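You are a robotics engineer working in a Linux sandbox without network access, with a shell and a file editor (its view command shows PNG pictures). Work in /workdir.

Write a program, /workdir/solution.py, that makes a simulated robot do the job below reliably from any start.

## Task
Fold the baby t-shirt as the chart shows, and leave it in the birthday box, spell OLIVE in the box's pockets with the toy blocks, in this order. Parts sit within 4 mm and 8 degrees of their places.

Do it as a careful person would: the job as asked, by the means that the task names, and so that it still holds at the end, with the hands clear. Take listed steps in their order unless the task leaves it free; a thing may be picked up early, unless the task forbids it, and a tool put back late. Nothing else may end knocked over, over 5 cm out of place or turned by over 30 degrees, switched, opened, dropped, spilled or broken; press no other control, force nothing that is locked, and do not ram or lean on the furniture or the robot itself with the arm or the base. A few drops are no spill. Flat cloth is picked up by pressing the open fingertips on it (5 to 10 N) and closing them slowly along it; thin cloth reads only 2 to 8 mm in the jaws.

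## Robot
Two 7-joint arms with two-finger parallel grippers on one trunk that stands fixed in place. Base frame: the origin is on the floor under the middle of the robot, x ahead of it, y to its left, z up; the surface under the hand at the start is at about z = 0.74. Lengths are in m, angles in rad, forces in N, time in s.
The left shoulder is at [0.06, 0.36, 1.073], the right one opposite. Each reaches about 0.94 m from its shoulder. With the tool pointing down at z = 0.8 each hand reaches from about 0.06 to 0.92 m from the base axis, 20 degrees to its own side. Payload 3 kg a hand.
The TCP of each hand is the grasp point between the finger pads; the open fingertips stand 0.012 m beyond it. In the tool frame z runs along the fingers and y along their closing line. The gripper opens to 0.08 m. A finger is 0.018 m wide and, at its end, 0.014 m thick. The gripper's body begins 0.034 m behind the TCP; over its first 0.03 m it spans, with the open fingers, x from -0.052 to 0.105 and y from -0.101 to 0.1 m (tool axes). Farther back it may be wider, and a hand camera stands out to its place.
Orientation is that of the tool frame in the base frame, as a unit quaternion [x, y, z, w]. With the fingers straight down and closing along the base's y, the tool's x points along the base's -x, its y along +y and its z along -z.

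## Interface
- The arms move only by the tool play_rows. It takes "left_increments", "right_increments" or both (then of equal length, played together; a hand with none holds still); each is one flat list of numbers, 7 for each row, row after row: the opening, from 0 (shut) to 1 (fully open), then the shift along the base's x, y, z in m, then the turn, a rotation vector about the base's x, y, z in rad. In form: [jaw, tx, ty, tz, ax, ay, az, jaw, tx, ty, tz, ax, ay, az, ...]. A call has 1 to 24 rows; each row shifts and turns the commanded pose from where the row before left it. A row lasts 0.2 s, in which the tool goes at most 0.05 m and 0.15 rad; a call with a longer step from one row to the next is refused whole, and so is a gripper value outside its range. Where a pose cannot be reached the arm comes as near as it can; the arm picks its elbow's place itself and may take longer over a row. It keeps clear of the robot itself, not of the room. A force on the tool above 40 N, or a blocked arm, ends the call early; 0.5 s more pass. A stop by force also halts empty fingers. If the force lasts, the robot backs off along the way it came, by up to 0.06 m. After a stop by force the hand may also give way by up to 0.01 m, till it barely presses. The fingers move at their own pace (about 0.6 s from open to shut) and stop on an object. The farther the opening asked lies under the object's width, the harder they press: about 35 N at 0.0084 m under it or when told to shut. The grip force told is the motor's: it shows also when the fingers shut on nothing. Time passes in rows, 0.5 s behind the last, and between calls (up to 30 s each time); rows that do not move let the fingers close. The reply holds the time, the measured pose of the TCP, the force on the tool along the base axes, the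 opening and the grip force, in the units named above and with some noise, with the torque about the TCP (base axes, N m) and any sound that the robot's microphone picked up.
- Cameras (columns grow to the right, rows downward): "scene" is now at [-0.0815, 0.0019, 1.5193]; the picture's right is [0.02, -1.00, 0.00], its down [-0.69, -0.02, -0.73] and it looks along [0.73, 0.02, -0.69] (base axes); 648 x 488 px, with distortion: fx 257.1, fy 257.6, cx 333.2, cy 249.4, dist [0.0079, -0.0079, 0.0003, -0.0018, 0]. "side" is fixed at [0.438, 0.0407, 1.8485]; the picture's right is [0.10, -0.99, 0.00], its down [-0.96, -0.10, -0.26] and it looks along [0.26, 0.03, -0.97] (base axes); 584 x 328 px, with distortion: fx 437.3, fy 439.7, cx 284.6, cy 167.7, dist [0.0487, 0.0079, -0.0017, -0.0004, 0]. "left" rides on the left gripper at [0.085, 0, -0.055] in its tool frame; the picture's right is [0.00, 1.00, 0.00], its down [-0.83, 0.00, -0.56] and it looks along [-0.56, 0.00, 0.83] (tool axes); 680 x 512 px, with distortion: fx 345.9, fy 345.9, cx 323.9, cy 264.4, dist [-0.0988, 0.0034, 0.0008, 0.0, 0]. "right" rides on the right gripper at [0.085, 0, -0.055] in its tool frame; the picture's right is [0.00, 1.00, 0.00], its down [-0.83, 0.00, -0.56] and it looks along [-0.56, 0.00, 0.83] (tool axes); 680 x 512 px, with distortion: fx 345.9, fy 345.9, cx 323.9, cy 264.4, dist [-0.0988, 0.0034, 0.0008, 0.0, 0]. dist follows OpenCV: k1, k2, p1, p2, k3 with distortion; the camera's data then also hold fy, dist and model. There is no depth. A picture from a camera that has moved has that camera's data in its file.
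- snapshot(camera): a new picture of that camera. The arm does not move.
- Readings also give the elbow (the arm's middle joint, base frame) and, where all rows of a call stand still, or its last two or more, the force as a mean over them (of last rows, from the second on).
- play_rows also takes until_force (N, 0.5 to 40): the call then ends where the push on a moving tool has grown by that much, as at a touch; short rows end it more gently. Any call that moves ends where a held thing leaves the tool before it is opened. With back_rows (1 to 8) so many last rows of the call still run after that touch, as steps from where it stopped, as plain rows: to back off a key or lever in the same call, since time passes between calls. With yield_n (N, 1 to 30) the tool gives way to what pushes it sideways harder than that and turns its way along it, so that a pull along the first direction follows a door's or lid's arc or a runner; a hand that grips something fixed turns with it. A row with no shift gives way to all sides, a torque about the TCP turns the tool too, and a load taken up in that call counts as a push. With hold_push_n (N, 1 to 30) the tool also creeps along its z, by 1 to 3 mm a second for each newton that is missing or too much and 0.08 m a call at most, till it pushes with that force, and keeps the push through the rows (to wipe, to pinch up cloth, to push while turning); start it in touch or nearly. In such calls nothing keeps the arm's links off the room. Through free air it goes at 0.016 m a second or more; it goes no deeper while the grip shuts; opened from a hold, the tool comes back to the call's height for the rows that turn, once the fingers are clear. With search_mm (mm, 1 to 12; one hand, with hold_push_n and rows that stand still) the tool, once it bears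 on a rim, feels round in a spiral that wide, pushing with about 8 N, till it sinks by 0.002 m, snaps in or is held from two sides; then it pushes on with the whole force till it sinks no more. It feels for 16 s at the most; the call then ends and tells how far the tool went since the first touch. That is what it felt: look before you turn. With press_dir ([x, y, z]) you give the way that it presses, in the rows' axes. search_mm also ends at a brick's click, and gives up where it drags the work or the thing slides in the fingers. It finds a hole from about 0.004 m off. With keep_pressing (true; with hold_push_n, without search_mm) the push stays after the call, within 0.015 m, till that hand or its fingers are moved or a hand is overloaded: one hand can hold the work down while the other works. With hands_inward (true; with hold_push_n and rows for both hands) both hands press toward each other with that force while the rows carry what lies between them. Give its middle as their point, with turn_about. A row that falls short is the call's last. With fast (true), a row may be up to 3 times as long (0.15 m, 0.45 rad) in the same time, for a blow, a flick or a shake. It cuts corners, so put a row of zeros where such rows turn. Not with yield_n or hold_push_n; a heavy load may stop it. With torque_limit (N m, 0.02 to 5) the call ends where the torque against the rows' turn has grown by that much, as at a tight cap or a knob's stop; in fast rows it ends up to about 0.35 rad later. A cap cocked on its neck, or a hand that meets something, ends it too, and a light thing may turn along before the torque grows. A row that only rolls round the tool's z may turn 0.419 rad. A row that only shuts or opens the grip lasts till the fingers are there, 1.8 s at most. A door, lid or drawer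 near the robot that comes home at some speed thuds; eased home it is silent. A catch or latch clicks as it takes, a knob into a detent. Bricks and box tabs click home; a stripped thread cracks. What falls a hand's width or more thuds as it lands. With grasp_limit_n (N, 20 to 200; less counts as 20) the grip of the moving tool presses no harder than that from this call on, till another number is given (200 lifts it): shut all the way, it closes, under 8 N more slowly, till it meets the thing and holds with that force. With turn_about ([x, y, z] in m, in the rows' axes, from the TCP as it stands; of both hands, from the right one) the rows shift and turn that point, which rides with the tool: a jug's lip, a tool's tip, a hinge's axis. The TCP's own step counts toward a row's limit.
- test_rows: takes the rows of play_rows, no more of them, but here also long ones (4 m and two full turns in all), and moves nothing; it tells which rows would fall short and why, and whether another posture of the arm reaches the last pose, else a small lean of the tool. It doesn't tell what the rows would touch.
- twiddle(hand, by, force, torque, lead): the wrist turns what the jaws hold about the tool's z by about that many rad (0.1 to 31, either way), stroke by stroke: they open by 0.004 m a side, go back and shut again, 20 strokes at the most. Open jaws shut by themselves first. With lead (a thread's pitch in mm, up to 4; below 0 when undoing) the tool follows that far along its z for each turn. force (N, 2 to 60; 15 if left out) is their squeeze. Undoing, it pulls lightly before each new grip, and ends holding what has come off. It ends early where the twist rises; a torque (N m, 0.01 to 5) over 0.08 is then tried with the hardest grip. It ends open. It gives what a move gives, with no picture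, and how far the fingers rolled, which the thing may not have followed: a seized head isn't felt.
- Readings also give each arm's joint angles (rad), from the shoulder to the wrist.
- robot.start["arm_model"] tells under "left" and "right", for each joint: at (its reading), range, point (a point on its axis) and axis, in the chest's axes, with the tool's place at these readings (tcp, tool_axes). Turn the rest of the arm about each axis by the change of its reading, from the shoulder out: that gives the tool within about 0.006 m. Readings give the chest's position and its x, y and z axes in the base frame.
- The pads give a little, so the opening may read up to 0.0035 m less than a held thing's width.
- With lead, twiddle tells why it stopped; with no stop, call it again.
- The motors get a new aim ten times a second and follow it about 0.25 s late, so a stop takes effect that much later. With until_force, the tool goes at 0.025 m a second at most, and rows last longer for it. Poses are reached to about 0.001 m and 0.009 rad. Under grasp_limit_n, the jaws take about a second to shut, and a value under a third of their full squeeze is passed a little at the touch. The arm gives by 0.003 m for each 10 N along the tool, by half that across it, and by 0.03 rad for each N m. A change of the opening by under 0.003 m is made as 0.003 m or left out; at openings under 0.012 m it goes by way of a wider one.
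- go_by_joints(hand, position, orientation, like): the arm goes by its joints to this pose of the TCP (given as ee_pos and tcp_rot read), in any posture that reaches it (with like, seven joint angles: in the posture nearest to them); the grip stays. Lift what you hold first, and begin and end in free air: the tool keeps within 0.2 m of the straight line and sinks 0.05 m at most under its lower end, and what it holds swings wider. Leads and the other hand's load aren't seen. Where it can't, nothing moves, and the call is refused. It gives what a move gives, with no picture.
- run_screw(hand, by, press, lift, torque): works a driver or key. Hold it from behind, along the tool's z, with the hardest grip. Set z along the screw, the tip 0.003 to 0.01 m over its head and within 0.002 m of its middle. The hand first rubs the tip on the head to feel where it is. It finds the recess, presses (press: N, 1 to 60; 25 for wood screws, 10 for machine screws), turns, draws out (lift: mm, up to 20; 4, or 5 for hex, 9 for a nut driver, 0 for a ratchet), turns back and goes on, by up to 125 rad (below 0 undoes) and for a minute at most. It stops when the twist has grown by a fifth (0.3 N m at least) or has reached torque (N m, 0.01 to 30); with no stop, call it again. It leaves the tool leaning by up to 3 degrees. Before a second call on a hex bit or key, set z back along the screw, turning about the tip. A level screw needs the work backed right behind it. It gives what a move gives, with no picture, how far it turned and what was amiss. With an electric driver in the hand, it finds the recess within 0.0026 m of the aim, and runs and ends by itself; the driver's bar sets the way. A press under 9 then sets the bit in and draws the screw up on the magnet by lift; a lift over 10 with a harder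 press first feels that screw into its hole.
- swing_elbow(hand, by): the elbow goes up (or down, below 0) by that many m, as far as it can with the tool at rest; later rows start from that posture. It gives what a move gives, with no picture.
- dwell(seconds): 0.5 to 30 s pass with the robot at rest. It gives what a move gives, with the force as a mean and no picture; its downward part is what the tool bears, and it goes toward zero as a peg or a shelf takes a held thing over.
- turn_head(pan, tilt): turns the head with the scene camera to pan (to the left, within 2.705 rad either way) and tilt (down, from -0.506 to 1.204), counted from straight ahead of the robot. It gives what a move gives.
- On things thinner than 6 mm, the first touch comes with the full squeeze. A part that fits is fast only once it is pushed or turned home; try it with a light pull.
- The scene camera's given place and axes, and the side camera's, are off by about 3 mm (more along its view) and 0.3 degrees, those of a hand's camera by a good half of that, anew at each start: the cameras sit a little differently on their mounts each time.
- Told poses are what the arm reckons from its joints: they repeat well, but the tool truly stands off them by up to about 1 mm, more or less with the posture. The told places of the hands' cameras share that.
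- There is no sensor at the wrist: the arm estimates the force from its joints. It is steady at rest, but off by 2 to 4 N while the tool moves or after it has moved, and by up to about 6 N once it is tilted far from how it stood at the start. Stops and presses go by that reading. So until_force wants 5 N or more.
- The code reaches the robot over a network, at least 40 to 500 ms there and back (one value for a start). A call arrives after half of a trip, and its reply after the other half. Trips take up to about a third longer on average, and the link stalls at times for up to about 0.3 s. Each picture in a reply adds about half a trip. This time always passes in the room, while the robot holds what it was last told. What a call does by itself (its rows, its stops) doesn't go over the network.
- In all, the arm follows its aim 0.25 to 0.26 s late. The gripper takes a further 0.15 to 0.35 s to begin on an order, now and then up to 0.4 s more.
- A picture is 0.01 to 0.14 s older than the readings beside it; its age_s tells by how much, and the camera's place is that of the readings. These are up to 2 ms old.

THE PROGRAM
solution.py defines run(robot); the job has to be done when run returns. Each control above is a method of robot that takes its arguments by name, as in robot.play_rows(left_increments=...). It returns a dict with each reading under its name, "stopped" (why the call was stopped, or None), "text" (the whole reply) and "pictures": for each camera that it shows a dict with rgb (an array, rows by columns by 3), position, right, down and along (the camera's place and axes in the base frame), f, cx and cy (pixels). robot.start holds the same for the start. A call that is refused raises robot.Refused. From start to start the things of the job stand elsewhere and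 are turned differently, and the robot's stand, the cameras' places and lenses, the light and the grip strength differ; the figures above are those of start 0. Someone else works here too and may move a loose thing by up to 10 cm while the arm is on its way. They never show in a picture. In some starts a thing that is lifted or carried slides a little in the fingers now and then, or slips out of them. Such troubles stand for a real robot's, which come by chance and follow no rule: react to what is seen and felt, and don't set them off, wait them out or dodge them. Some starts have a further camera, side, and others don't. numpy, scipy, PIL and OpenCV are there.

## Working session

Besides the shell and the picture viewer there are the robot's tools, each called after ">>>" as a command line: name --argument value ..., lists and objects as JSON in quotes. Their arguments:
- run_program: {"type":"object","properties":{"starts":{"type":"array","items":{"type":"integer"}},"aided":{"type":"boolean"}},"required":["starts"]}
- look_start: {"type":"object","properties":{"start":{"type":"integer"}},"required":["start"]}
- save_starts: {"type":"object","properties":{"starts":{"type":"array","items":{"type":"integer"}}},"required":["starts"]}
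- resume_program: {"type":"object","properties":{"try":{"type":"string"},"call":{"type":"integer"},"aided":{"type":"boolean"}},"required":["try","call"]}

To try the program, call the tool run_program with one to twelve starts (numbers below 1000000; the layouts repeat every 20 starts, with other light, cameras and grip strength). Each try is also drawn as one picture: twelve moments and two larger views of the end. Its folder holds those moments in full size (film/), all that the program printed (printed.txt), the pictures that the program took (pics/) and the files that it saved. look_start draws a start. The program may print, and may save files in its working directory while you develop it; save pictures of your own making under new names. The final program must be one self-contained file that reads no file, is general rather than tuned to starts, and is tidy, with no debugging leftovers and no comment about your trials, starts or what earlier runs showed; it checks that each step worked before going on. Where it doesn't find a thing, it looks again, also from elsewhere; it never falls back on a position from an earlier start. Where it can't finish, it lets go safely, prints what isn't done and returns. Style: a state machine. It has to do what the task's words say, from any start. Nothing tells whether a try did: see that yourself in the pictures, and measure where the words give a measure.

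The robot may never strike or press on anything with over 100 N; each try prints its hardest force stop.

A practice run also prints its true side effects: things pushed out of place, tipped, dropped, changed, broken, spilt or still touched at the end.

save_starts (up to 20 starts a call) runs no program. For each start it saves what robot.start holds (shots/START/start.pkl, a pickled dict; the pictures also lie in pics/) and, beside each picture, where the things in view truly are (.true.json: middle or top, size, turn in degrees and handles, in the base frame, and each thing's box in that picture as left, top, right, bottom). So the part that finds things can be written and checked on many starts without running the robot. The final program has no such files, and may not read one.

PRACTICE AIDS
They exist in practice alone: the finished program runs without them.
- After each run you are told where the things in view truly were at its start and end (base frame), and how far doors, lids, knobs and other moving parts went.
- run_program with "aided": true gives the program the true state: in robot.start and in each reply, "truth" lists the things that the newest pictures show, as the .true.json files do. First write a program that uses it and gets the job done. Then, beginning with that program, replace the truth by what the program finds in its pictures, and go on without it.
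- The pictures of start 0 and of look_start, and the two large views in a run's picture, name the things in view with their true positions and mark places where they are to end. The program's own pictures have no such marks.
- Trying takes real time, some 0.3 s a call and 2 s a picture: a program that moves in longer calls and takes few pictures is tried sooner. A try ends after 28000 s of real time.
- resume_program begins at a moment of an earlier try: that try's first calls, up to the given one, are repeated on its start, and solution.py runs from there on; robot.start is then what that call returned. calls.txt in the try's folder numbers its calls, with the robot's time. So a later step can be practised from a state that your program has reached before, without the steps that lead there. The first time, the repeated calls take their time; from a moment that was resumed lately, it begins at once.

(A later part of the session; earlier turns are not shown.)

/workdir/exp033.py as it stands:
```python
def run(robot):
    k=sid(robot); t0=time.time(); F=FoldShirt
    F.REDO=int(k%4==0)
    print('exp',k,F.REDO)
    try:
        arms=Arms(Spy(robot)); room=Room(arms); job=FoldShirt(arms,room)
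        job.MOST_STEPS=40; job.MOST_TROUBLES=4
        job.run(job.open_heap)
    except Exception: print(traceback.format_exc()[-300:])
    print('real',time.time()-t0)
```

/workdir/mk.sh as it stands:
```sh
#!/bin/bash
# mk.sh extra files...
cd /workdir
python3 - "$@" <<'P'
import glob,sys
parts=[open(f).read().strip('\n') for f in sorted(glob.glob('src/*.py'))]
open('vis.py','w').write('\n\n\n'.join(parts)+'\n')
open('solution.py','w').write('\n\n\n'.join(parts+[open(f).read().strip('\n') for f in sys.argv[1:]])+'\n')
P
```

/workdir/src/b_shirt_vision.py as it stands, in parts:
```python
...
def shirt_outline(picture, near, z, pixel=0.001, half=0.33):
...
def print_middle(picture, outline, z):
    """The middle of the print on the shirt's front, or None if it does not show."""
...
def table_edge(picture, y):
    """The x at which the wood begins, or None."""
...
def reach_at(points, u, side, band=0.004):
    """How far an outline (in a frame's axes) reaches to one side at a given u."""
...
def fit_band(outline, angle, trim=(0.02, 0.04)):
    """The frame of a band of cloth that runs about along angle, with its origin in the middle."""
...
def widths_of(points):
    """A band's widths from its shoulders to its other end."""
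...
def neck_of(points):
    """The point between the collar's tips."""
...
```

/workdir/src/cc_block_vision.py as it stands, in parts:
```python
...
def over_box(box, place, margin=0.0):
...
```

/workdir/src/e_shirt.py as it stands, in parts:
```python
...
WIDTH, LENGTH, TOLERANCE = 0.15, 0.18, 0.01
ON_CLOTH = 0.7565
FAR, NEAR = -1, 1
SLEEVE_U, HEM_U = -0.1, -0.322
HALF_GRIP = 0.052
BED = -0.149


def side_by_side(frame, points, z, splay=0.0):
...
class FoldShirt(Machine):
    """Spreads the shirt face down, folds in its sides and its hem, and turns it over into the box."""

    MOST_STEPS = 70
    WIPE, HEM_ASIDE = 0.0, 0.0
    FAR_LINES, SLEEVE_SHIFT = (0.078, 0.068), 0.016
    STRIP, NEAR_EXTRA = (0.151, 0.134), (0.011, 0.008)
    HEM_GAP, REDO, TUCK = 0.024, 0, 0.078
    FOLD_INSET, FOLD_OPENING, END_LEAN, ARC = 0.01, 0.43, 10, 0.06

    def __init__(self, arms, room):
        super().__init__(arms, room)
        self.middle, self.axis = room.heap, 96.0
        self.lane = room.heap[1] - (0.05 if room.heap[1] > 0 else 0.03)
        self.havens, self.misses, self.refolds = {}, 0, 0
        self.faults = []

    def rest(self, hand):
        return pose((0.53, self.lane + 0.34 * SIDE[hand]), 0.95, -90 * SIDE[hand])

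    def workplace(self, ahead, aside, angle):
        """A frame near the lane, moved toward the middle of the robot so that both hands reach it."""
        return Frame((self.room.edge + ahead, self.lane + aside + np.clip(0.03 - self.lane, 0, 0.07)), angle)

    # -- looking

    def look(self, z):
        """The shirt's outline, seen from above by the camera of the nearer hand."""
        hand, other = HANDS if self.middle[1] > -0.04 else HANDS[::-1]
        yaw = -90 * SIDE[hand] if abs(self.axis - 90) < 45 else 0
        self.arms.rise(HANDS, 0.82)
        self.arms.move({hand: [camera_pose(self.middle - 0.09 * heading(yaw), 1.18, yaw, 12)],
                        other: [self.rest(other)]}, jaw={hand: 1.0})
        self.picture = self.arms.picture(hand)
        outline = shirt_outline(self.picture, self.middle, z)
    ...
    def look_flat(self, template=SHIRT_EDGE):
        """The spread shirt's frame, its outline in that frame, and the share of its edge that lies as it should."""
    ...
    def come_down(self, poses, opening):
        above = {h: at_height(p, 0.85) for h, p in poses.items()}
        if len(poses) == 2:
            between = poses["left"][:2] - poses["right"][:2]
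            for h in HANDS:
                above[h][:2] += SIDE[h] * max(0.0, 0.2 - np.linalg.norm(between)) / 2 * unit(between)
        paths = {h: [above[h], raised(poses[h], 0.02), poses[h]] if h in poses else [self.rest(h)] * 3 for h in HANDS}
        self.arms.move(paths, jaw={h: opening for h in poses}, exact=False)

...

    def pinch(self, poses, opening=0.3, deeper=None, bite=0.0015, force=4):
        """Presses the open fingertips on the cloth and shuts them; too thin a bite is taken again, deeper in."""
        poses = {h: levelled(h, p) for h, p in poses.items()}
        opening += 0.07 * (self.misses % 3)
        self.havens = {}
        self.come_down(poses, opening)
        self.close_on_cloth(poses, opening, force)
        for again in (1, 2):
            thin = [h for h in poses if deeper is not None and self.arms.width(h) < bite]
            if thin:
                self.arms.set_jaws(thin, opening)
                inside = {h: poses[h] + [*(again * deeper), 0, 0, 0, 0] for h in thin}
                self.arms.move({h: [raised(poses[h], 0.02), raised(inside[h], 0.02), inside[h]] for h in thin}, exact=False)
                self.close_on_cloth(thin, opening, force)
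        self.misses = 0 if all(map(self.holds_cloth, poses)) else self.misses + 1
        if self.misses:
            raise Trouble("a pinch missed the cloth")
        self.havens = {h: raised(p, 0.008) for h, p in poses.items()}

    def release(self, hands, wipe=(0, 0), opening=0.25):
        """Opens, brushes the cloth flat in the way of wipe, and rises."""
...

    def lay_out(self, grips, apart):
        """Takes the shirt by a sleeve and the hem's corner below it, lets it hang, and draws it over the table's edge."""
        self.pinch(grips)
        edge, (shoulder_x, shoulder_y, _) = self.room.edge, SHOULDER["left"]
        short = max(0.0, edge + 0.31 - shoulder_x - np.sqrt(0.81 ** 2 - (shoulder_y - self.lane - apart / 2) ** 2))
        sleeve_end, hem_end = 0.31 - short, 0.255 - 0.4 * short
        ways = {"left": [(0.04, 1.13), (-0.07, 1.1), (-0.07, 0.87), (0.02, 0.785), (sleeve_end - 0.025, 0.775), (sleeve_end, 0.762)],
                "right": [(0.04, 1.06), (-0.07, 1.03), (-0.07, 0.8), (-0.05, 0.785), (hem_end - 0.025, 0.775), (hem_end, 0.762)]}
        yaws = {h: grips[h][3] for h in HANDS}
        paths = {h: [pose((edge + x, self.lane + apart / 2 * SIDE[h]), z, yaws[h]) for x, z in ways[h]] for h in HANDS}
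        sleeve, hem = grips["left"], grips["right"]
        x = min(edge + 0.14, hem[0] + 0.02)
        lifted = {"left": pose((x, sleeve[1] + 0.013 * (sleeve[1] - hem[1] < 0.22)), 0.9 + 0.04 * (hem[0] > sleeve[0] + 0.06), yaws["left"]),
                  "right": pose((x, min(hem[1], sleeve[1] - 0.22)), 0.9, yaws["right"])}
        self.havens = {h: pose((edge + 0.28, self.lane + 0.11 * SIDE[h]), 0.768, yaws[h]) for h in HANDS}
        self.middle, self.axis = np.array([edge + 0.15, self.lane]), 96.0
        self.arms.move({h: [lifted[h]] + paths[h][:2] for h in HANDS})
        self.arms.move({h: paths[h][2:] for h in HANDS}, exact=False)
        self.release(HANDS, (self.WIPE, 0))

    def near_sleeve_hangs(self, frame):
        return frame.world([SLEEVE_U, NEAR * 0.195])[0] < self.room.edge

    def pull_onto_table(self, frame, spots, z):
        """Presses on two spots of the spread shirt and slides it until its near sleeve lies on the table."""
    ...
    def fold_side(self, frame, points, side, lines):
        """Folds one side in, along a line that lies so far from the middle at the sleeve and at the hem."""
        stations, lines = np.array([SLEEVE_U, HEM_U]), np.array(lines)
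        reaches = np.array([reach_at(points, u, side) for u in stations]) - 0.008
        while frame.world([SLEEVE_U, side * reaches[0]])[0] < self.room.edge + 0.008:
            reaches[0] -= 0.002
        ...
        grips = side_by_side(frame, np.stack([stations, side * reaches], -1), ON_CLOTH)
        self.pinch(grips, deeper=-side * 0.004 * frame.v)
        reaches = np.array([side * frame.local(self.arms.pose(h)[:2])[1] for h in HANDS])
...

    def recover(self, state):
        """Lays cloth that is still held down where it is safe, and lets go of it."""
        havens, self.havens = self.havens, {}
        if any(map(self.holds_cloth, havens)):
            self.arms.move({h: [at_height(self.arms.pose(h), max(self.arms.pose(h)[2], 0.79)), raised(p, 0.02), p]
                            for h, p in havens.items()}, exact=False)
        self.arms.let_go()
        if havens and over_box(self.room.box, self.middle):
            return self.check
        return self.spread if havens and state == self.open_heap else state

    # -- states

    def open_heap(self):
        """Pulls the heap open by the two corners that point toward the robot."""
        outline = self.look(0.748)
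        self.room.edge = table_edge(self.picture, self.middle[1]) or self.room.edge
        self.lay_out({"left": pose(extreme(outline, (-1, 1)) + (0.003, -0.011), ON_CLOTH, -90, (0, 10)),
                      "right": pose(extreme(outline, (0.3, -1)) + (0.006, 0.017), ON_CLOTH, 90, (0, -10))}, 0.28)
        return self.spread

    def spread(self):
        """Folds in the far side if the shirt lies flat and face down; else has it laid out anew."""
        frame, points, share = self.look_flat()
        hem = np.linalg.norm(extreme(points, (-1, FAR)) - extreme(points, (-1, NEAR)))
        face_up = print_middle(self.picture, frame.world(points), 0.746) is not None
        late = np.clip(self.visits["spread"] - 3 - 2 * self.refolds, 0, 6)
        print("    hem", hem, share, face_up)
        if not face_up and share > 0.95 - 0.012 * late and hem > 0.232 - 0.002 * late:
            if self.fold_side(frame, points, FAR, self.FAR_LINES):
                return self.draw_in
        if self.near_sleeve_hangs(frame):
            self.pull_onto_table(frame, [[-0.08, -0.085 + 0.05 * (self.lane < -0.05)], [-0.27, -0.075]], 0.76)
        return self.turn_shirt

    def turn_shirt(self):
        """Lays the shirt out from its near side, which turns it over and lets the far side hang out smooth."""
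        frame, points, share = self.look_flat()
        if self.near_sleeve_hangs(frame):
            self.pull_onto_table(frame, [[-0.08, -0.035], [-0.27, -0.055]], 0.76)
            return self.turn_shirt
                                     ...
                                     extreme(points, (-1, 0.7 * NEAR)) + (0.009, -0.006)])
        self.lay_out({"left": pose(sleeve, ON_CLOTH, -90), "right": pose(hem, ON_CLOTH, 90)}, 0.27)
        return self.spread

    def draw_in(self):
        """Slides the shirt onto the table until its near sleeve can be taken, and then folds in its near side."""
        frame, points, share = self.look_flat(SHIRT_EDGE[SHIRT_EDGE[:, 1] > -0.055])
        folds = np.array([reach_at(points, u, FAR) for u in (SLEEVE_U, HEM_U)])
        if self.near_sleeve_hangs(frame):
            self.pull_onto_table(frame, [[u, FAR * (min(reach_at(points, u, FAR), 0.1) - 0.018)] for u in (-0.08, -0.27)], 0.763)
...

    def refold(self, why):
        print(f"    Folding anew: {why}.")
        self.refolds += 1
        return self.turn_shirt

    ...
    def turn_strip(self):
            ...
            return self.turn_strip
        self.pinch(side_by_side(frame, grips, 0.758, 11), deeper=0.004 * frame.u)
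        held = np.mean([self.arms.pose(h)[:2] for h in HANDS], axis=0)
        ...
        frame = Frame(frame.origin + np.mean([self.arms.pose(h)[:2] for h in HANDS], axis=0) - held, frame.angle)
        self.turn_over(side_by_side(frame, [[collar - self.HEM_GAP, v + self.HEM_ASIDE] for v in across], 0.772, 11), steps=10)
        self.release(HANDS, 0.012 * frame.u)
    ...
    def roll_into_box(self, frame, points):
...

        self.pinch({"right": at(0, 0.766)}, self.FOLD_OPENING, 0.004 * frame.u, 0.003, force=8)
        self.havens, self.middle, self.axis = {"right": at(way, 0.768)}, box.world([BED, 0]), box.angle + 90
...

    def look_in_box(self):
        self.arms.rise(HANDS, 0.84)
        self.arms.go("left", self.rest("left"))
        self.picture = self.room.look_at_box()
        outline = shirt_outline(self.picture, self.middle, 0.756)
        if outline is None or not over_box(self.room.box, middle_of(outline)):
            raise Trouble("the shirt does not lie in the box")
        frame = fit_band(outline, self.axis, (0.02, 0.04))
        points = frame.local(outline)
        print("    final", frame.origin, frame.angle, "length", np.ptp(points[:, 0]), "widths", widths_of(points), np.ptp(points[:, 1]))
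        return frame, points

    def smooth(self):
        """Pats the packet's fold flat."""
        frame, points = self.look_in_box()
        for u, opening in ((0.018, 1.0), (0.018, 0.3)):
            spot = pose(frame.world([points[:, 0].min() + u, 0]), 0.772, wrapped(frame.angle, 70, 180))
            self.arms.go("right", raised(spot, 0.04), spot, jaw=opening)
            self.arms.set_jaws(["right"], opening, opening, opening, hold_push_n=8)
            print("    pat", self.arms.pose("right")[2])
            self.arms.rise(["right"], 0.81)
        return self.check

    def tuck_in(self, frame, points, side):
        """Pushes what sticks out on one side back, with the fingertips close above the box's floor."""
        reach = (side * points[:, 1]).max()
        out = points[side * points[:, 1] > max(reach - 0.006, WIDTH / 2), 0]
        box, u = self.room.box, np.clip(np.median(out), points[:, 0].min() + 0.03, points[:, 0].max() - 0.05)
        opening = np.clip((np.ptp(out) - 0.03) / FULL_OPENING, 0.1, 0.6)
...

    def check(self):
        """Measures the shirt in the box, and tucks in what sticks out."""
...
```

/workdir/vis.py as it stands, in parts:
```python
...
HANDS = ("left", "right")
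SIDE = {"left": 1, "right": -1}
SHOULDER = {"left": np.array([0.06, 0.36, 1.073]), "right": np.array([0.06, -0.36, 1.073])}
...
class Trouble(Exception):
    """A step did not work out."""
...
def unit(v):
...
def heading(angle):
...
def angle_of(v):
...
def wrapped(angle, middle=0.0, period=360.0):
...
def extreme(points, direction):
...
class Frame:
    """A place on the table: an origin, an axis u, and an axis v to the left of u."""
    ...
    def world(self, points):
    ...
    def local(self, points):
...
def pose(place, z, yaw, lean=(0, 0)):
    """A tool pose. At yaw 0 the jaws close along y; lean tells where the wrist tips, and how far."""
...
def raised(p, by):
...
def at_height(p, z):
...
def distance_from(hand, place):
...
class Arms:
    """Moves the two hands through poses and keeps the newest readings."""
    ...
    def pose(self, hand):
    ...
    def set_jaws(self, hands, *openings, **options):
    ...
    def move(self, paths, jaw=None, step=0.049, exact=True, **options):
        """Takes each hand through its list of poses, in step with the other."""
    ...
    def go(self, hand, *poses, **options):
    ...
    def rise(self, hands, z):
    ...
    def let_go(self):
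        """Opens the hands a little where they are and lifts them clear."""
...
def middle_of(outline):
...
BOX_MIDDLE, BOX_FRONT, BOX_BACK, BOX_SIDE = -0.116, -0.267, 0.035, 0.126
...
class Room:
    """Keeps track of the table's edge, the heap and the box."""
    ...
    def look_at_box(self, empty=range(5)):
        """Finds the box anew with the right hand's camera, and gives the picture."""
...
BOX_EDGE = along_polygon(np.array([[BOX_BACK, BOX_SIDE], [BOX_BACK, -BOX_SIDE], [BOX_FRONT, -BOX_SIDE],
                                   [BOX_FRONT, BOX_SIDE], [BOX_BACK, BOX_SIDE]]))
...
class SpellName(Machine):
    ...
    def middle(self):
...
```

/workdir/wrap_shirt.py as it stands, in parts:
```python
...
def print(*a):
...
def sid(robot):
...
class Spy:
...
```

```bash
cd /workdir; cp src/e_shirt.py e_shirt_033.py; grep -n "def over_box" -A6 src/cc_block_vision.py; python3 - <<'E'
import re
s=open('src/e_shirt.py').read()
def rep(a,b,n=1):
    global s
    assert s.count(a)>=1,(a,s.count(a))
    s=s.replace(a,b) if n==0 else s.replace(a,b,n)

rep('''HALF_GRIP = 0.052
BED = -0.149
''','''HALF_GRIP = 0.052
BED = -0.149
FIRM_BITE, THIN_BITE = 0.00175, 0.0015
''')
rep('''    MOST_STEPS = 70
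    WIPE, HEM_ASIDE = 0.0, 0.0
    FAR_LINES, SLEEVE_SHIFT = (0.078, 0.068), 0.016
''','''    MOST_STEPS, MOST_TROUBLES = 120, 12
    FAR_LINES, SLEEVE_SHIFT = (0.08, 0.07), 0.016
''')
rep("0.024, 0, 0.078","0.024, 0, 0.081")
rep('''        self.havens, self.misses, self.refolds = {}, 0, 0
        self.faults = []
''','''        self.havens, self.misses, self.refolds, self.layouts, self.tucks = {}, 0, 0, 0, 0
        self.faults = []
''')
rep('''    # -- looking

    def look(''','''    def on_table(self, place):
        return np.array([max(place[0], self.room.edge + 0.008), place[1]])

    # -- looking

    def look(''')
# come down
rep('''        paths = {h: [above[h], raised(poses[h], 0.02), poses[h]] if h in poses else [self.rest(h)] * 3 for h in HANDS}
''','''        paths = {h: [above[h]] + [raised(poses[h], z) for z in (0.045, 0.03, 0.015, 0)] if h in poses else [self.rest(h)] * 5
                 for h in HANDS}
''')
rep('''    def pinch(self, poses, opening=0.3, deeper=None, bite=0.0015, force=4):
        """Presses the open fingertips on the cloth and shuts them; too thin a bite is taken again, deeper in."""
''','''    def pinch(self, poses, inward, bite=THIN_BITE, opening=0.3, force=4):
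        """Presses the open fingertips on the cloth and shuts them; too thin a bite is taken again, farther inward."""
''')
rep('''if deeper is not None and self.arms.width(h) < bite]''','''if self.arms.width(h) < bite]''')
rep('''[*(again * deeper), 0, 0, 0, 0] for h in thin}''','''[*(again * 0.004 * unit(inward[h])), 0, 0, 0, 0] for h in thin}''')
rep('''            raise Trouble("a pinch missed the cloth")
''','''            raise Trouble("a pinch missed the cloth")
        if max(map(self.arms.width, poses)) > 0.022:
            raise Trouble("there is something hard in the jaws")
''')
a=s.index("    def lay_out("); b=s.index("    def near_sleeve_hangs")
s=s[:a]+'''    def lay_out(self, grips, apart, slant=0.055):
        """Takes the shirt by two corners, lets it hang, and draws it over the table's edge."""
        self.pinch(grips, {h: self.middle - grips[h][:2] for h in HANDS}, FIRM_BITE)
        edge, (shoulder_x, shoulder_y, _) = self.room.edge, SHOULDER["left"]
        short = max(0.0, edge + 0.31 - shoulder_x - np.sqrt(0.81 ** 2 - (shoulder_y - self.lane - apart / 2) ** 2))
        ends = {"left": 0.31 - short, "right": 0.31 - slant - 0.4 * short}
        ways = {"left": [(0.04, 1.13), (-0.07, 1.1), (-0.07, 0.87), (0.02, 0.785)],
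                "right": [(0.04, 1.06), (-0.07, 1.03), (-0.07, 0.8), (-0.05, 0.785)]}
        yaws = {h: grips[h][3] for h in HANDS}
        paths = {h: [pose((edge + x, self.lane + apart / 2 * SIDE[h]), z, yaws[h])
                     for x, z in ways[h] + [(ends[h] - 0.025, 0.775), (ends[h], 0.762)]] for h in HANDS}
        left, right = grips["left"], grips["right"]
        x, y = min(edge + 0.14, right[0] + 0.02), max(left[1] + 0.013 * (left[1] - right[1] < 0.22), self.lane + 0.03)
        lifted = {"left": pose((x, y), 0.9 + 0.04 * (right[0] > left[0] + 0.06), yaws["left"]),
                  "right": pose((x, min(max(right[1], y - apart), y - 0.22)), 0.9, yaws["right"])}
        self.havens = {h: pose((edge + 0.28, self.lane + 0.11 * SIDE[h]), 0.768, yaws[h]) for h in HANDS}
        self.middle, self.axis = np.array([edge + 0.15, self.lane]), 96.0
        self.arms.move({h: [lifted[h]] + paths[h][:2] for h in HANDS})
        self.arms.move({h: paths[h][2:] for h in HANDS}, exact=False)
        self.release(HANDS)
        self.layouts += 1

    def lay_lengthwise(self, hand):
        """Lets the shirt hang from one hand, and lays it down with its lowest corner toward the other hand."""
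        tail, head = (np.array([self.room.edge + x, self.lane + y * SIDE[hand]]) for x, y in ((0.06, -0.14), (0.27, 0.17)))
        way = [(-0.03, 1.22), (0.0, 1.15), (0.25, 1.11), (0.95, 0.8), (1.0, 0.768)]
        poses = [pose(tail + part * (head - tail), z, -90 * SIDE[hand]) for part, z in way]
        self.middle, self.axis, self.layouts = (tail + head) / 2, 96.0, 0
        other, now = HANDS[hand == "left"], self.arms.pose(hand)
        self.havens = {hand: poses[-1]}
        self.arms.move({hand: [pose(now, 1.22, now[3])], other: [self.rest(other)]}, jaw={other: 0.5}, exact=False)
        self.arms.go(hand, *poses, step=0.035, exact=False)
        self.release([hand])

    def pick_up(self, hand, corner):
        """Takes the shirt by one corner and lays it lengthwise."""
        inward = unit(self.middle - corner)
        self.pinch({hand: pose(self.on_table(corner + 0.018 * inward), 0.766, -90 * SIDE[hand])}, {hand: inward}, FIRM_BITE)
        self.lay_lengthwise(hand)

'''+s[b:]
rep('''        self.pinch(grips, deeper=-side * 0.004 * frame.v)''','''        self.pinch(grips, dict.fromkeys(HANDS, -side * frame.v))''')
rep('''deeper=0.004 * frame.u)''','''dict.fromkeys(HANDS, frame.u))''')
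rep('''self.FOLD_OPENING, 0.004 * frame.u, 0.003, force=8)''','''{"right": frame.u}, 0.003, self.FOLD_OPENING, force=8)''')
rep("v + self.HEM_ASIDE","v")
a=s.index("    def recover("); b=s.index("    def turn_shirt")
s=s[:a]+'''    def recover(self, state):
        """Lays cloth that is still held down where it is safe, and lets go of it."""
        havens, self.havens = self.havens, {}
        holding = list(filter(self.holds_cloth, havens))
        lifting = state in (self.open_heap, self.turn_shirt, self.gather, self.open_wide, self.take_side)
        if lifting and len(holding) == 1 and len(havens) == 2:
            self.lay_lengthwise(holding[0])
            return self.open_wide
        if holding:
            self.arms.move({h: [at_height(self.arms.pose(h), max(self.arms.pose(h)[2], 0.79)), raised(p, 0.02), p]
                            for h, p in havens.items()}, exact=False)
        self.arms.let_go()
        if not havens:
            return state
        return self.spread if lifting else {self.turn_strip: self.check_strip, self.turn_packet: self.check}.get(state, state)

    # -- states: spreading

    def open_heap(self):
        """Pulls the heap open by the two corners that point toward the robot."""
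        outline = self.look(0.748)
        self.room.edge = table_edge(self.picture, self.middle[1]) or self.room.edge
        left, right = extreme(outline, (-1, 1)) + (0.003, -0.011), extreme(outline, (0.3, -1)) + (0.006, 0.017)
        if left[1] - right[1] < 0.12 or outline[:, 0].min() < self.room.edge + 0.01:
            return self.gather
        self.lay_out({"left": pose(left, ON_CLOTH, -90, (0, 10)), "right": pose(right, ON_CLOTH, 90, (0, -10))}, 0.28)
        return self.spread

    def gather(self):
        """Takes a tangled shirt by the corner that sticks out most, clear of the box's walls."""
        outline = self.look(0.748)
        self.middle = middle_of(outline)
        walls = cKDTree(self.room.box.world(BOX_EDGE)).query(outline)[0]
        worth = np.linalg.norm(outline - self.middle, axis=1) - 10 * np.maximum(0.03 - walls, self.room.edge + 0.02 - outline[:, 0]).clip(0)
        corner = outline[np.argmax(worth)]
        self.pick_up(min(HANDS, key=lambda h: distance_from(h, corner)), corner)
        return self.open_wide

    def open_wide(self):
        """Lays the shirt out by its two ends; these are a sleeve and the hem's corner across from it."""
        outline = self.look(0.746)
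        self.middle = middle_of(outline)
        along = max((heading(a) for a in range(40, 141, 5)), key=lambda d: np.ptp(outline @ d))
        ends = {h: self.on_table(extreme(outline, SIDE[h] * along) - 0.016 * SIDE[h] * along) for h in HANDS}
        apart = np.linalg.norm(ends["left"] - ends["right"])
        print("    ends", ends, apart)  # dbg
        if apart < 0.25 or over_box(self.room.box, ends["right"]):
            return self.gather
        self.lay_out({h: pose(ends[h], ON_CLOTH, -90 * SIDE[h]) for h in HANDS}, min(apart, 0.39), slant=0.0)
        return self.take_side

    def take_side(self):
        """Lays the shirt out by the sleeve that points toward the robot and the hem's corner on the right."""
        outline = self.look(0.746)
        self.middle = middle_of(outline)
        tip, hem = extreme(outline, (-1, 0)), extreme(outline, (0.5, -1))
        nearest = outline[outline[:, 0] < tip[0] + 0.035]
        print("    side", tip, hem, np.ptp(nearest[:, 1]), self.middle)  # dbg
        if np.ptp(nearest[:, 1]) > 0.17:
            self.pick_up("right", extreme(outline, (-1, -0.5)))
            return self.open_wide
        if tip[1] > self.lane:
            self.pick_up("left", tip)
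            return self.open_wide
        tip, hem = (self.on_table(corner + 0.014 * unit(self.middle - corner)) for corner in (tip, hem))
        self.lay_out({"left": pose(tip, ON_CLOTH, -90), "right": pose(hem, ON_CLOTH, 90)}, min(np.linalg.norm(tip - hem), 0.27))
        return self.spread

    def tangled(self, frame, share):
        return share < 0.2 or abs(frame.angle - 95) > 28 or (self.layouts > 4 and share < 0.6)

    def spread(self):
        """Folds in the far side if the shirt lies flat and face down; else has it laid out anew."""
        frame, points, share = self.look_flat()
        if self.tangled(frame, share):
            return self.gather
        hem = np.linalg.norm(extreme(points, (-1, FAR)) - extreme(points, (-1, NEAR)))
        face_up = print_middle(self.picture, frame.world(points), 0.746) is not None
        late = np.clip(self.layouts - 3, 0, 6)
        print("    hem", hem, share, face_up)  # dbg
        if not face_up and share > 0.95 - 0.012 * late and hem > 0.232 - 0.002 * late:
            if self.fold_side(frame, points, FAR, self.FAR_LINES):
                return self.draw_in
        if self.near_sleeve_hangs(frame):
            self.pull_onto_table(frame, [[-0.08, -0.085 + 0.05 * (self.lane < -0.05)], [-0.27, -0.075]], 0.76)
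        return self.turn_shirt

'''+s[b:]
rep('''        frame, points, share = self.look_flat()
        if self.near_sleeve_hangs(frame):
            self.pull_onto_table(frame, [[-0.08, -0.035], [-0.27, -0.055]], 0.76)
            return self.turn_shirt
''','''        frame, points, share = self.look_flat()
        if self.tangled(frame, share):
            return self.gather
        if self.near_sleeve_hangs(frame):
            self.pull_onto_table(frame, [[-0.08, -0.035], [-0.27, -0.055]], 0.76)
            return self.turn_shirt
''')
rep('''        self.lay_out({"left": pose(sleeve, ON_CLOTH, -90), "right": pose(hem, ON_CLOTH, 90)}, 0.27)
        return self.spread

    def draw_in''','''        if sleeve[1] - hem[1] < 0.15:
            return self.gather
        self.lay_out({"left": pose(self.on_table(sleeve), ON_CLOTH, -90), "right": pose(self.on_table(hem), ON_CLOTH, 90)}, 0.27)
        return self.spread

    # -- states: folding

    def draw_in''')
rep('''        folds = np.array([reach_at(points, u, FAR) for u in (SLEEVE_U, HEM_U)])
''','''        if share < 0.5:
            return self.refold("the shirt is rumpled")
        folds = np.array([reach_at(points, u, FAR) for u in (SLEEVE_U, HEM_U)])
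''')
rep('''        self.refolds += 1
        return self.turn_shirt''','''        self.refolds, self.layouts = self.refolds + 1, 0
        return self.turn_shirt''')
a=s.index("    def look_in_box(")
s=s[:a]+'''    def look_in_box(self):
        """The shirt's frame and its outline in that frame; None, None if it does not lie in the box."""
        self.arms.rise(HANDS, 0.84)
        self.arms.go("left", self.rest("left"))
        self.picture = self.room.look_at_box()
        outline = shirt_outline(self.picture, self.middle, 0.756)
        if outline is None:
            return None, None
        self.middle = middle_of(outline)
        if np.abs(self.room.box.local(outline) - (BED, 0)).max() > BOX_SIDE:
            return None, None
        frame = fit_band(outline, self.axis, (0.02, 0.04))
        points = frame.local(outline)
        print("    final", frame.origin, frame.angle, "length", np.ptp(points[:, 0]), "widths", widths_of(points), np.ptp(points[:, 1]))  # dbg
        return frame, points

    def smooth(self):
        """Pats the packet's fold flat."""
        frame, points = self.look_in_box()
        for opening in (1.0, 0.3) if frame else ():
            spot = pose(frame.world([points[:, 0].min() + 0.018, 0]), 0.772, wrapped(frame.angle, 70, 180))
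            self.arms.go("right", raised(spot, 0.04), spot, jaw=opening)
            self.arms.set_jaws(["right"], opening, opening, opening, hold_push_n=8)
            self.arms.rise(["right"], 0.81)
        self.tucks = 0
        return self.check

'''+s[s.index("    def tuck_in("):s.index("    def check(self)")]+'''    def faults_of(self, band, points):
        """How the packet differs from the chart."""
        length, width = np.ptp(points[:, 0]), np.median(widths_of(points))
        print(f"    The packet is {width * 100:.1f} cm wide and {length * 100:.1f} cm long.")
        tests = {"its length is off": abs(length - LENGTH) > TOLERANCE,
                 "its width is off": abs(width - WIDTH) > TOLERANCE,
                 "something sticks out": np.abs(points[:, 1]).max() > width / 2 + TOLERANCE + 0.002,
                 "its collar is not in the middle": abs(neck_of(points)[1]) > 0.015,
                 "its front does not show": print_middle(self.picture, band.world(points), 0.77) is None}
        return [fault for fault, found in tests.items() if found]

    def check(self):
        """Measures the shirt in the box, tucks in what sticks out, and has it folded anew if it is not right."""
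        band, points = self.look_in_box()
        if band:
            neck, u = neck_of(points), points[:, 0].min() + 0.025
            foot = np.array([u, (reach_at(points, u, 1) - reach_at(points, u, -1)) / 2])
            print("    neck", neck)  # dbg
            frame = Frame(band.world(foot), band.angle + angle_of(neck - foot))
            square = frame.local(band.world(points))
            side = max((1, -1), key=lambda s: (s * square[:, 1]).max())
            if (side * square[:, 1]).max() > self.TUCK and self.tucks < 2:
                self.tucks += 1
                self.tuck_in(frame, square, side)
                return self.check
        self.faults = self.faults_of(band, points) if band else ["it does not lie in the box"]
        if self.redos < self.REDO_ALL: self.faults = ["test"]  # dbg
        if self.faults and self.redos < 2:
            print(f"    Starting over: {', '.join(self.faults)}.")
            self.redos += 1
            return self.gather
        return None
'''
rep("self.havens, self.misses, self.refolds, self.layouts, self.tucks = {}, 0, 0, 0, 0","self.havens = {}\n        self.misses = self.layouts = self.refolds = self.tucks = self.redos = 0")
rep("    FOLD_INSET,","    REDO_ALL = 0  # dbg\n    FOLD_INSET,")
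open('src/e_shirt.py','w').write(s)
E
cat > exp034.py <<'E'
class Slipper(Spy):
    """opens one hand in the middle of a lift"""
    plan=None
    def __getattr__(s,n):
        f=Spy.__getattr__(s,n)
        if n!='play_rows': return f
        def g(**k):
            if s.plan and s.plan[0]():
                _,hand,row=s.plan; s.plan=None
                r=f(**{a:v[:7*row] for a,v in k.items()})
                r=f(**{hand+'_increments':[0.5,0,0,0,0,0,0]*3}); r=f(**{hand+'_increments':[0,0,0,0,0,0,0]})
                return dict(r,stopped='test: the held thing left the tool')
            return f(**k)
        return g
def run(robot):
    k=sid(robot); t0=time.time(); F=FoldShirt
    hand=HANDS[k%2]; nth=(0,1,2)[k//2%3]; row=(4,9)[k//6%2]
    print('exp',k,hand,nth,row)
    try:
        spy=Slipper(robot); arms=Arms(spy); room=Room(arms); job=FoldShirt(arms,room)
        spy.plan=(lambda: job.layouts==nth and len(job.havens)==2 and abs(job.havens['left'][0]-room.edge-0.28)<1e-6,hand,row)
        job.MOST_STEPS=22; job.MOST_TROUBLES=4
        def stop(*a): raise KeyError('spread')
        job.fold_side=stop
        job.run(job.open_heap)
    except Exception: print(traceback.format_exc()[-300:])
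    print('real',time.time()-t0)
E
./mk.sh wrap_shirt.py exp033.py && python3 fake4.py "[1]"; tail -22 log.txt | cut -c1-170;  ./mk.sh wrap_shirt.py exp034.py && python3 fake4.py "[1,2]"; cat log.txt | cut -c1-170 | grep -v pinch | head -40
```

```text
142:def over_box(box, place, margin=0.0):
143-    u, v = box.local(place)
144-    return BOX_FRONT - margin < u < BOX_BACK + margin and abs(v) < BOX_SIDE + margin
145-
146-
147-def find_blocks(picture, letter, near, half, box):
148-    """All that looks like the block of a letter, on the table or anywhere in the box."""
    pinch {'left': (array([  0.5523,  -0.0017,   0.758 , -64.5749,  -4.7226,   9.9346]), 0.003, 30), 'right': (array([  0.5969,  -0.0956,   0.758 , 115.4251,   4.7226,  -
114 s: turn_packet
    band [0.7091 0.0154] 25.4251 length 0.1800 widths [0.15 0.15 0.15 0.15 0.15 0.15 0.15]
    box (array([ 0.841, -0.3  ]), 0.0)
132 s: turn_packet
    band [ 0.692  -0.0479] -90.0000 length 0.1800 widths [0.15 0.15 0.15 0.15 0.15 0.15 0.15]
    box (array([ 0.841, -0.3  ]), 0.0)
    pinch {'right': (array([ 0.692,  0.03 ,  0.766,  0.   , -0.   , -0.   ]), 0.003, 30)}
146 s: smooth
    box (array([ 0.841, -0.3  ]), 0.0)
    final [ 0.692  -0.3021] 90.0000 length 0.1800 widths [0.15 0.15 0.15 0.15 0.15 0.15 0.15] 0.1500
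155 s: check
    box (array([ 0.841, -0.3  ]), 0.0)
    final [ 0.6888 -0.3032] 92.1439 length 0.1843 widths [0.1608 0.1591 0.1575 0.1559 0.1543 0.1527 0.1511] 0.1619
    neck [ 0.0909 -0.0066]
    tuck 1 0.0869 0.1031 0.5867
164 s: check
    box (array([ 0.841, -0.3  ]), 0.0)
    final [ 0.6889 -0.3053] 90.0000 length 0.1800 widths [0.15 0.15 0.15 0.15 0.15 0.15 0.15] 0.1500
    neck [0.0921 0.    ]
    The packet is 15.0 cm wide and 18.0 cm long.
real 1.0657
exp 1 right 0 4
0 s: open_heap
    test: the held thing left the tool
13 s: spread
    flat [0.6193 0.2274] 100.0211 0.8333 far [0.1565 0.1951 0.1727 0.1202 0.1079 0.0955]
    hem 0.2140 0.8333 False
22 s: turn_shirt
    flat [0.7342 0.2276] 92.0849 0.8686 far [0.1556 0.195  0.1726 0.12   0.1077 0.0951]
36 s: spread
    flat [0.6198 0.2274] 100.0336 1.0000 far [0.1559 0.1945 0.1721 0.1291 0.127  0.1248]
    hem 0.2480 1.0000 True
44 s: turn_shirt
    flat [0.7351 0.2274] 91.9569 1.0000 far [0.1567 0.1944 0.1308 0.1291 0.1271 0.125 ]
58 s: spread
    flat [0.6198 0.2274] 100.0336 1.0000 far [0.1559 0.1945 0.1721 0.1291 0.127  0.1248]
    hem 0.2480 1.0000 False
n.py", line 1089, in spread
    if self.fold_side(frame, points, FAR, self.FAR_LINES):
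       ~~~~~~~~~~~~~~^^^^^^^^^^^^^^^^^^^^^^^^^^^^^^^^^^^^
  File "/workdir/solution.py", line 1672, in stop
    def stop(*a): raise KeyError('spread')
                  ^^^^^^^^^^^^^^^^^^^^^^^^
KeyError: 'spread'

real 0.6831
exp 2 left 1 4
0 s: open_heap
15 s: spread
    flat [0.6192 0.2335] 100.0325 0.8333 far [0.1566 0.1952 0.1727 0.1202 0.108  0.0955]
    hem 0.2140 0.8333 False
23 s: turn_shirt
    flat [0.7342 0.2337] 92.0767 0.8686 far [0.1566 0.1951 0.1727 0.1201 0.1078 0.0952]
    test: the held thing left the tool
36 s: spread
    flat [0.6202 0.2336] 99.9908 1.0000 far [0.1566 0.1943 0.1307 0.1289 0.1268 0.1247]
    hem 0.2480 1.0000 True
44 s: turn_shirt
    flat [0.7351 0.2335] 91.9533 1.0000 far [0.1567 0.1944 0.1308 0.1291 0.1271 0.125 ]
58 s: spread
    flat [0.6202 0.2336] 99.9908 1.0000 far [0.1566 0.1943 0.1307 0.1289 0.1268 0.1247]
```

```bash
cd /workdir; sed -i "s/return dict(r,stopped='test: the held thing left the tool')/return dict(r,stopped='test: the held thing left the tool',**{hand+'_width':0.0})/" exp034.py; ./mk.sh wrap_shirt.py exp034.py; for k in 1 2 9 8; do python3 fake4.py "[$k]"; cat log.txt | cut -c1-150 | grep -v "pinch\|flat\|hem" | head -16; done
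```

```text
exp 1 right 0 4
0 s: open_heap
    test: the held thing left the tool
20 s: open_wide
    ends {'left': array([0.7547, 0.1522]), 'right': array([0.5943, 0.0288])} 0.2025
22 s: gather
36 s: open_wide
    ends {'left': array([0.7547, 0.1522]), 'right': array([0.5943, 0.0288])} 0.2025
38 s: gather
53 s: open_wide
    ends {'left': array([0.7547, 0.1522]), 'right': array([0.5943, 0.0288])} 0.2025
54 s: gather
69 s: open_wide
    ends {'left': array([0.7547, 0.1522]), 'right': array([0.5943, 0.0288])} 0.2025
71 s: gather
85 s: open_wide
exp 2 left 1 4
0 s: open_heap
15 s: spread
23 s: turn_shirt
    test: the held thing left the tool
43 s: open_wide
    ends {'left': array([0.9302, 0.1576]), 'right': array([ 0.6352, -0.1002])} 0.3917
    [0.93 0.16 0.76] is out of the left hand's reach
46 s: open_wide
    ends {'left': array([0.9302, 0.1576]), 'right': array([ 0.6352, -0.1002])} 0.3917
    [0.93 0.16 0.76] is out of the left hand's reach
48 s: open_wide
    ends {'left': array([0.9302, 0.1576]), 'right': array([ 0.6352, -0.1002])} 0.3917
    [0.93 0.16 0.76] is out of the left hand's reach
49 s: open_wide
    ends {'left': array([0.9302, 0.1576]), 'right': array([ 0.6352, -0.1002])} 0.3917
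exp 9 right 1 9
0 s: open_heap
3 s: gather
18 s: open_wide
    ends {'left': array([ 0.7547, -0.2628]), 'right': array([ 0.5933, -0.3842])} 0.2020
20 s: gather
hirt_outline(self.picture, self.middle, z)
  File "/workdir/fake4.py", line 57, in outline
    if not v['spread']: return real(pic,(0.77,0.1),0.748)+(0,l-0.045)
                               ~~~~~~~~~~~~~~~~~~~~~~~~~~^~~~~~~~~~~~
TypeError: unsupported operand type(s) for +: 'NoneType' and 'tuple'

real 0.2836
exp 8 left 1 9
0 s: open_heap
15 s: spread
23 s: turn_shirt
    test: the held thing left the tool
44 s: open_wide
    ends {'left': array([0.9302, 0.1563]), 'right': array([ 0.6352, -0.1014])} 0.3917
    [0.93 0.16 0.76] is out of the left hand's reach
46 s: open_wide
    ends {'left': array([0.9302, 0.1563]), 'right': array([ 0.6352, -0.1014])} 0.3917
    [0.93 0.16 0.76] is out of the left hand's reach
48 s: open_wide
    ends {'left': array([0.9302, 0.1563]), 'right': array([ 0.6352, -0.1014])} 0.3917
    [0.93 0.16 0.76] is out of the left hand's reach
50 s: open_wide
    ends {'left': array([0.9302, 0.1563]), 'right': array([ 0.6352, -0.1014])} 0.3917
```

```bash
cd /workdir; python3 - <<'E'
s=open('src/e_shirt.py').read()
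def rep(a,b):
    global s
    assert s.count(a)==1,(a,s.count(a))
    s=s.replace(a,b)
rep('''        if not havens:
            return state
''','''        self.setbacks[state] += 1
        if not havens:
            return self.gather if self.setbacks[state] % 3 == 0 and state not in (self.smooth, self.check) else state
''')
rep("        self.havens = {}\n        self.misses =","        self.havens, self.setbacks = {}, Counter()\n        self.misses =")
rep('''        walls = cKDTree(self.room.box.world(BOX_EDGE)).query(outline)[0]
        worth = np.linalg.norm(outline - self.middle, axis=1) - 10 * np.maximum(0.03 - walls, self.room.edge + 0.02 - outline[:, 0]).clip(0)
        corner = outline[np.argmax(worth)]
''','''        hindrances = [0.03 - cKDTree(self.room.box.world(BOX_EDGE)).query(outline)[0], self.room.edge + 0.02 - outline[:, 0],
                      cKDTree([SHOULDER[h][:2] for h in HANDS]).query(outline)[0] - 0.8, 0 * outline[:, 0]]
        corner = outline[np.argmax(np.linalg.norm(outline - self.middle, axis=1) - 10 * np.max(hindrances, axis=0))]
''')
open('src/e_shirt.py','w').write(s)
E
./mk.sh wrap_shirt.py exp034.py; for k in 2; do python3 fake4.py "[$k]"; cat log.txt | cut -c1-150 | grep -v "pinch\|flat\|hem" | head -26; done
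```

```text
exp 2 left 1 4
0 s: open_heap
15 s: spread
23 s: turn_shirt
    test: the held thing left the tool
43 s: open_wide
    ends {'left': array([0.9302, 0.1576]), 'right': array([ 0.6352, -0.1002])} 0.3917
    [0.93 0.16 0.76] is out of the left hand's reach
46 s: open_wide
    ends {'left': array([0.9302, 0.1576]), 'right': array([ 0.6352, -0.1002])} 0.3917
    [0.93 0.16 0.76] is out of the left hand's reach
48 s: open_wide
    ends {'left': array([0.9302, 0.1576]), 'right': array([ 0.6352, -0.1002])} 0.3917
    [0.93 0.16 0.76] is out of the left hand's reach
49 s: gather
64 s: open_wide
    ends {'left': array([0.9302, 0.1576]), 'right': array([ 0.6352, -0.1002])} 0.3917
    [0.93 0.16 0.76] is out of the left hand's reach
t call last):
  File "/workdir/solution.py", line 1675, in run
    job.run(job.open_heap)
    ~~~~~~~^^^^^^^^^^^^^^^
  File "/workdir/solution.py", line 761, in run
    raise Trouble(f"too many tries; the last step was {state.__name__}")
solution.Trouble: too many tries; the last step was open_wide
```

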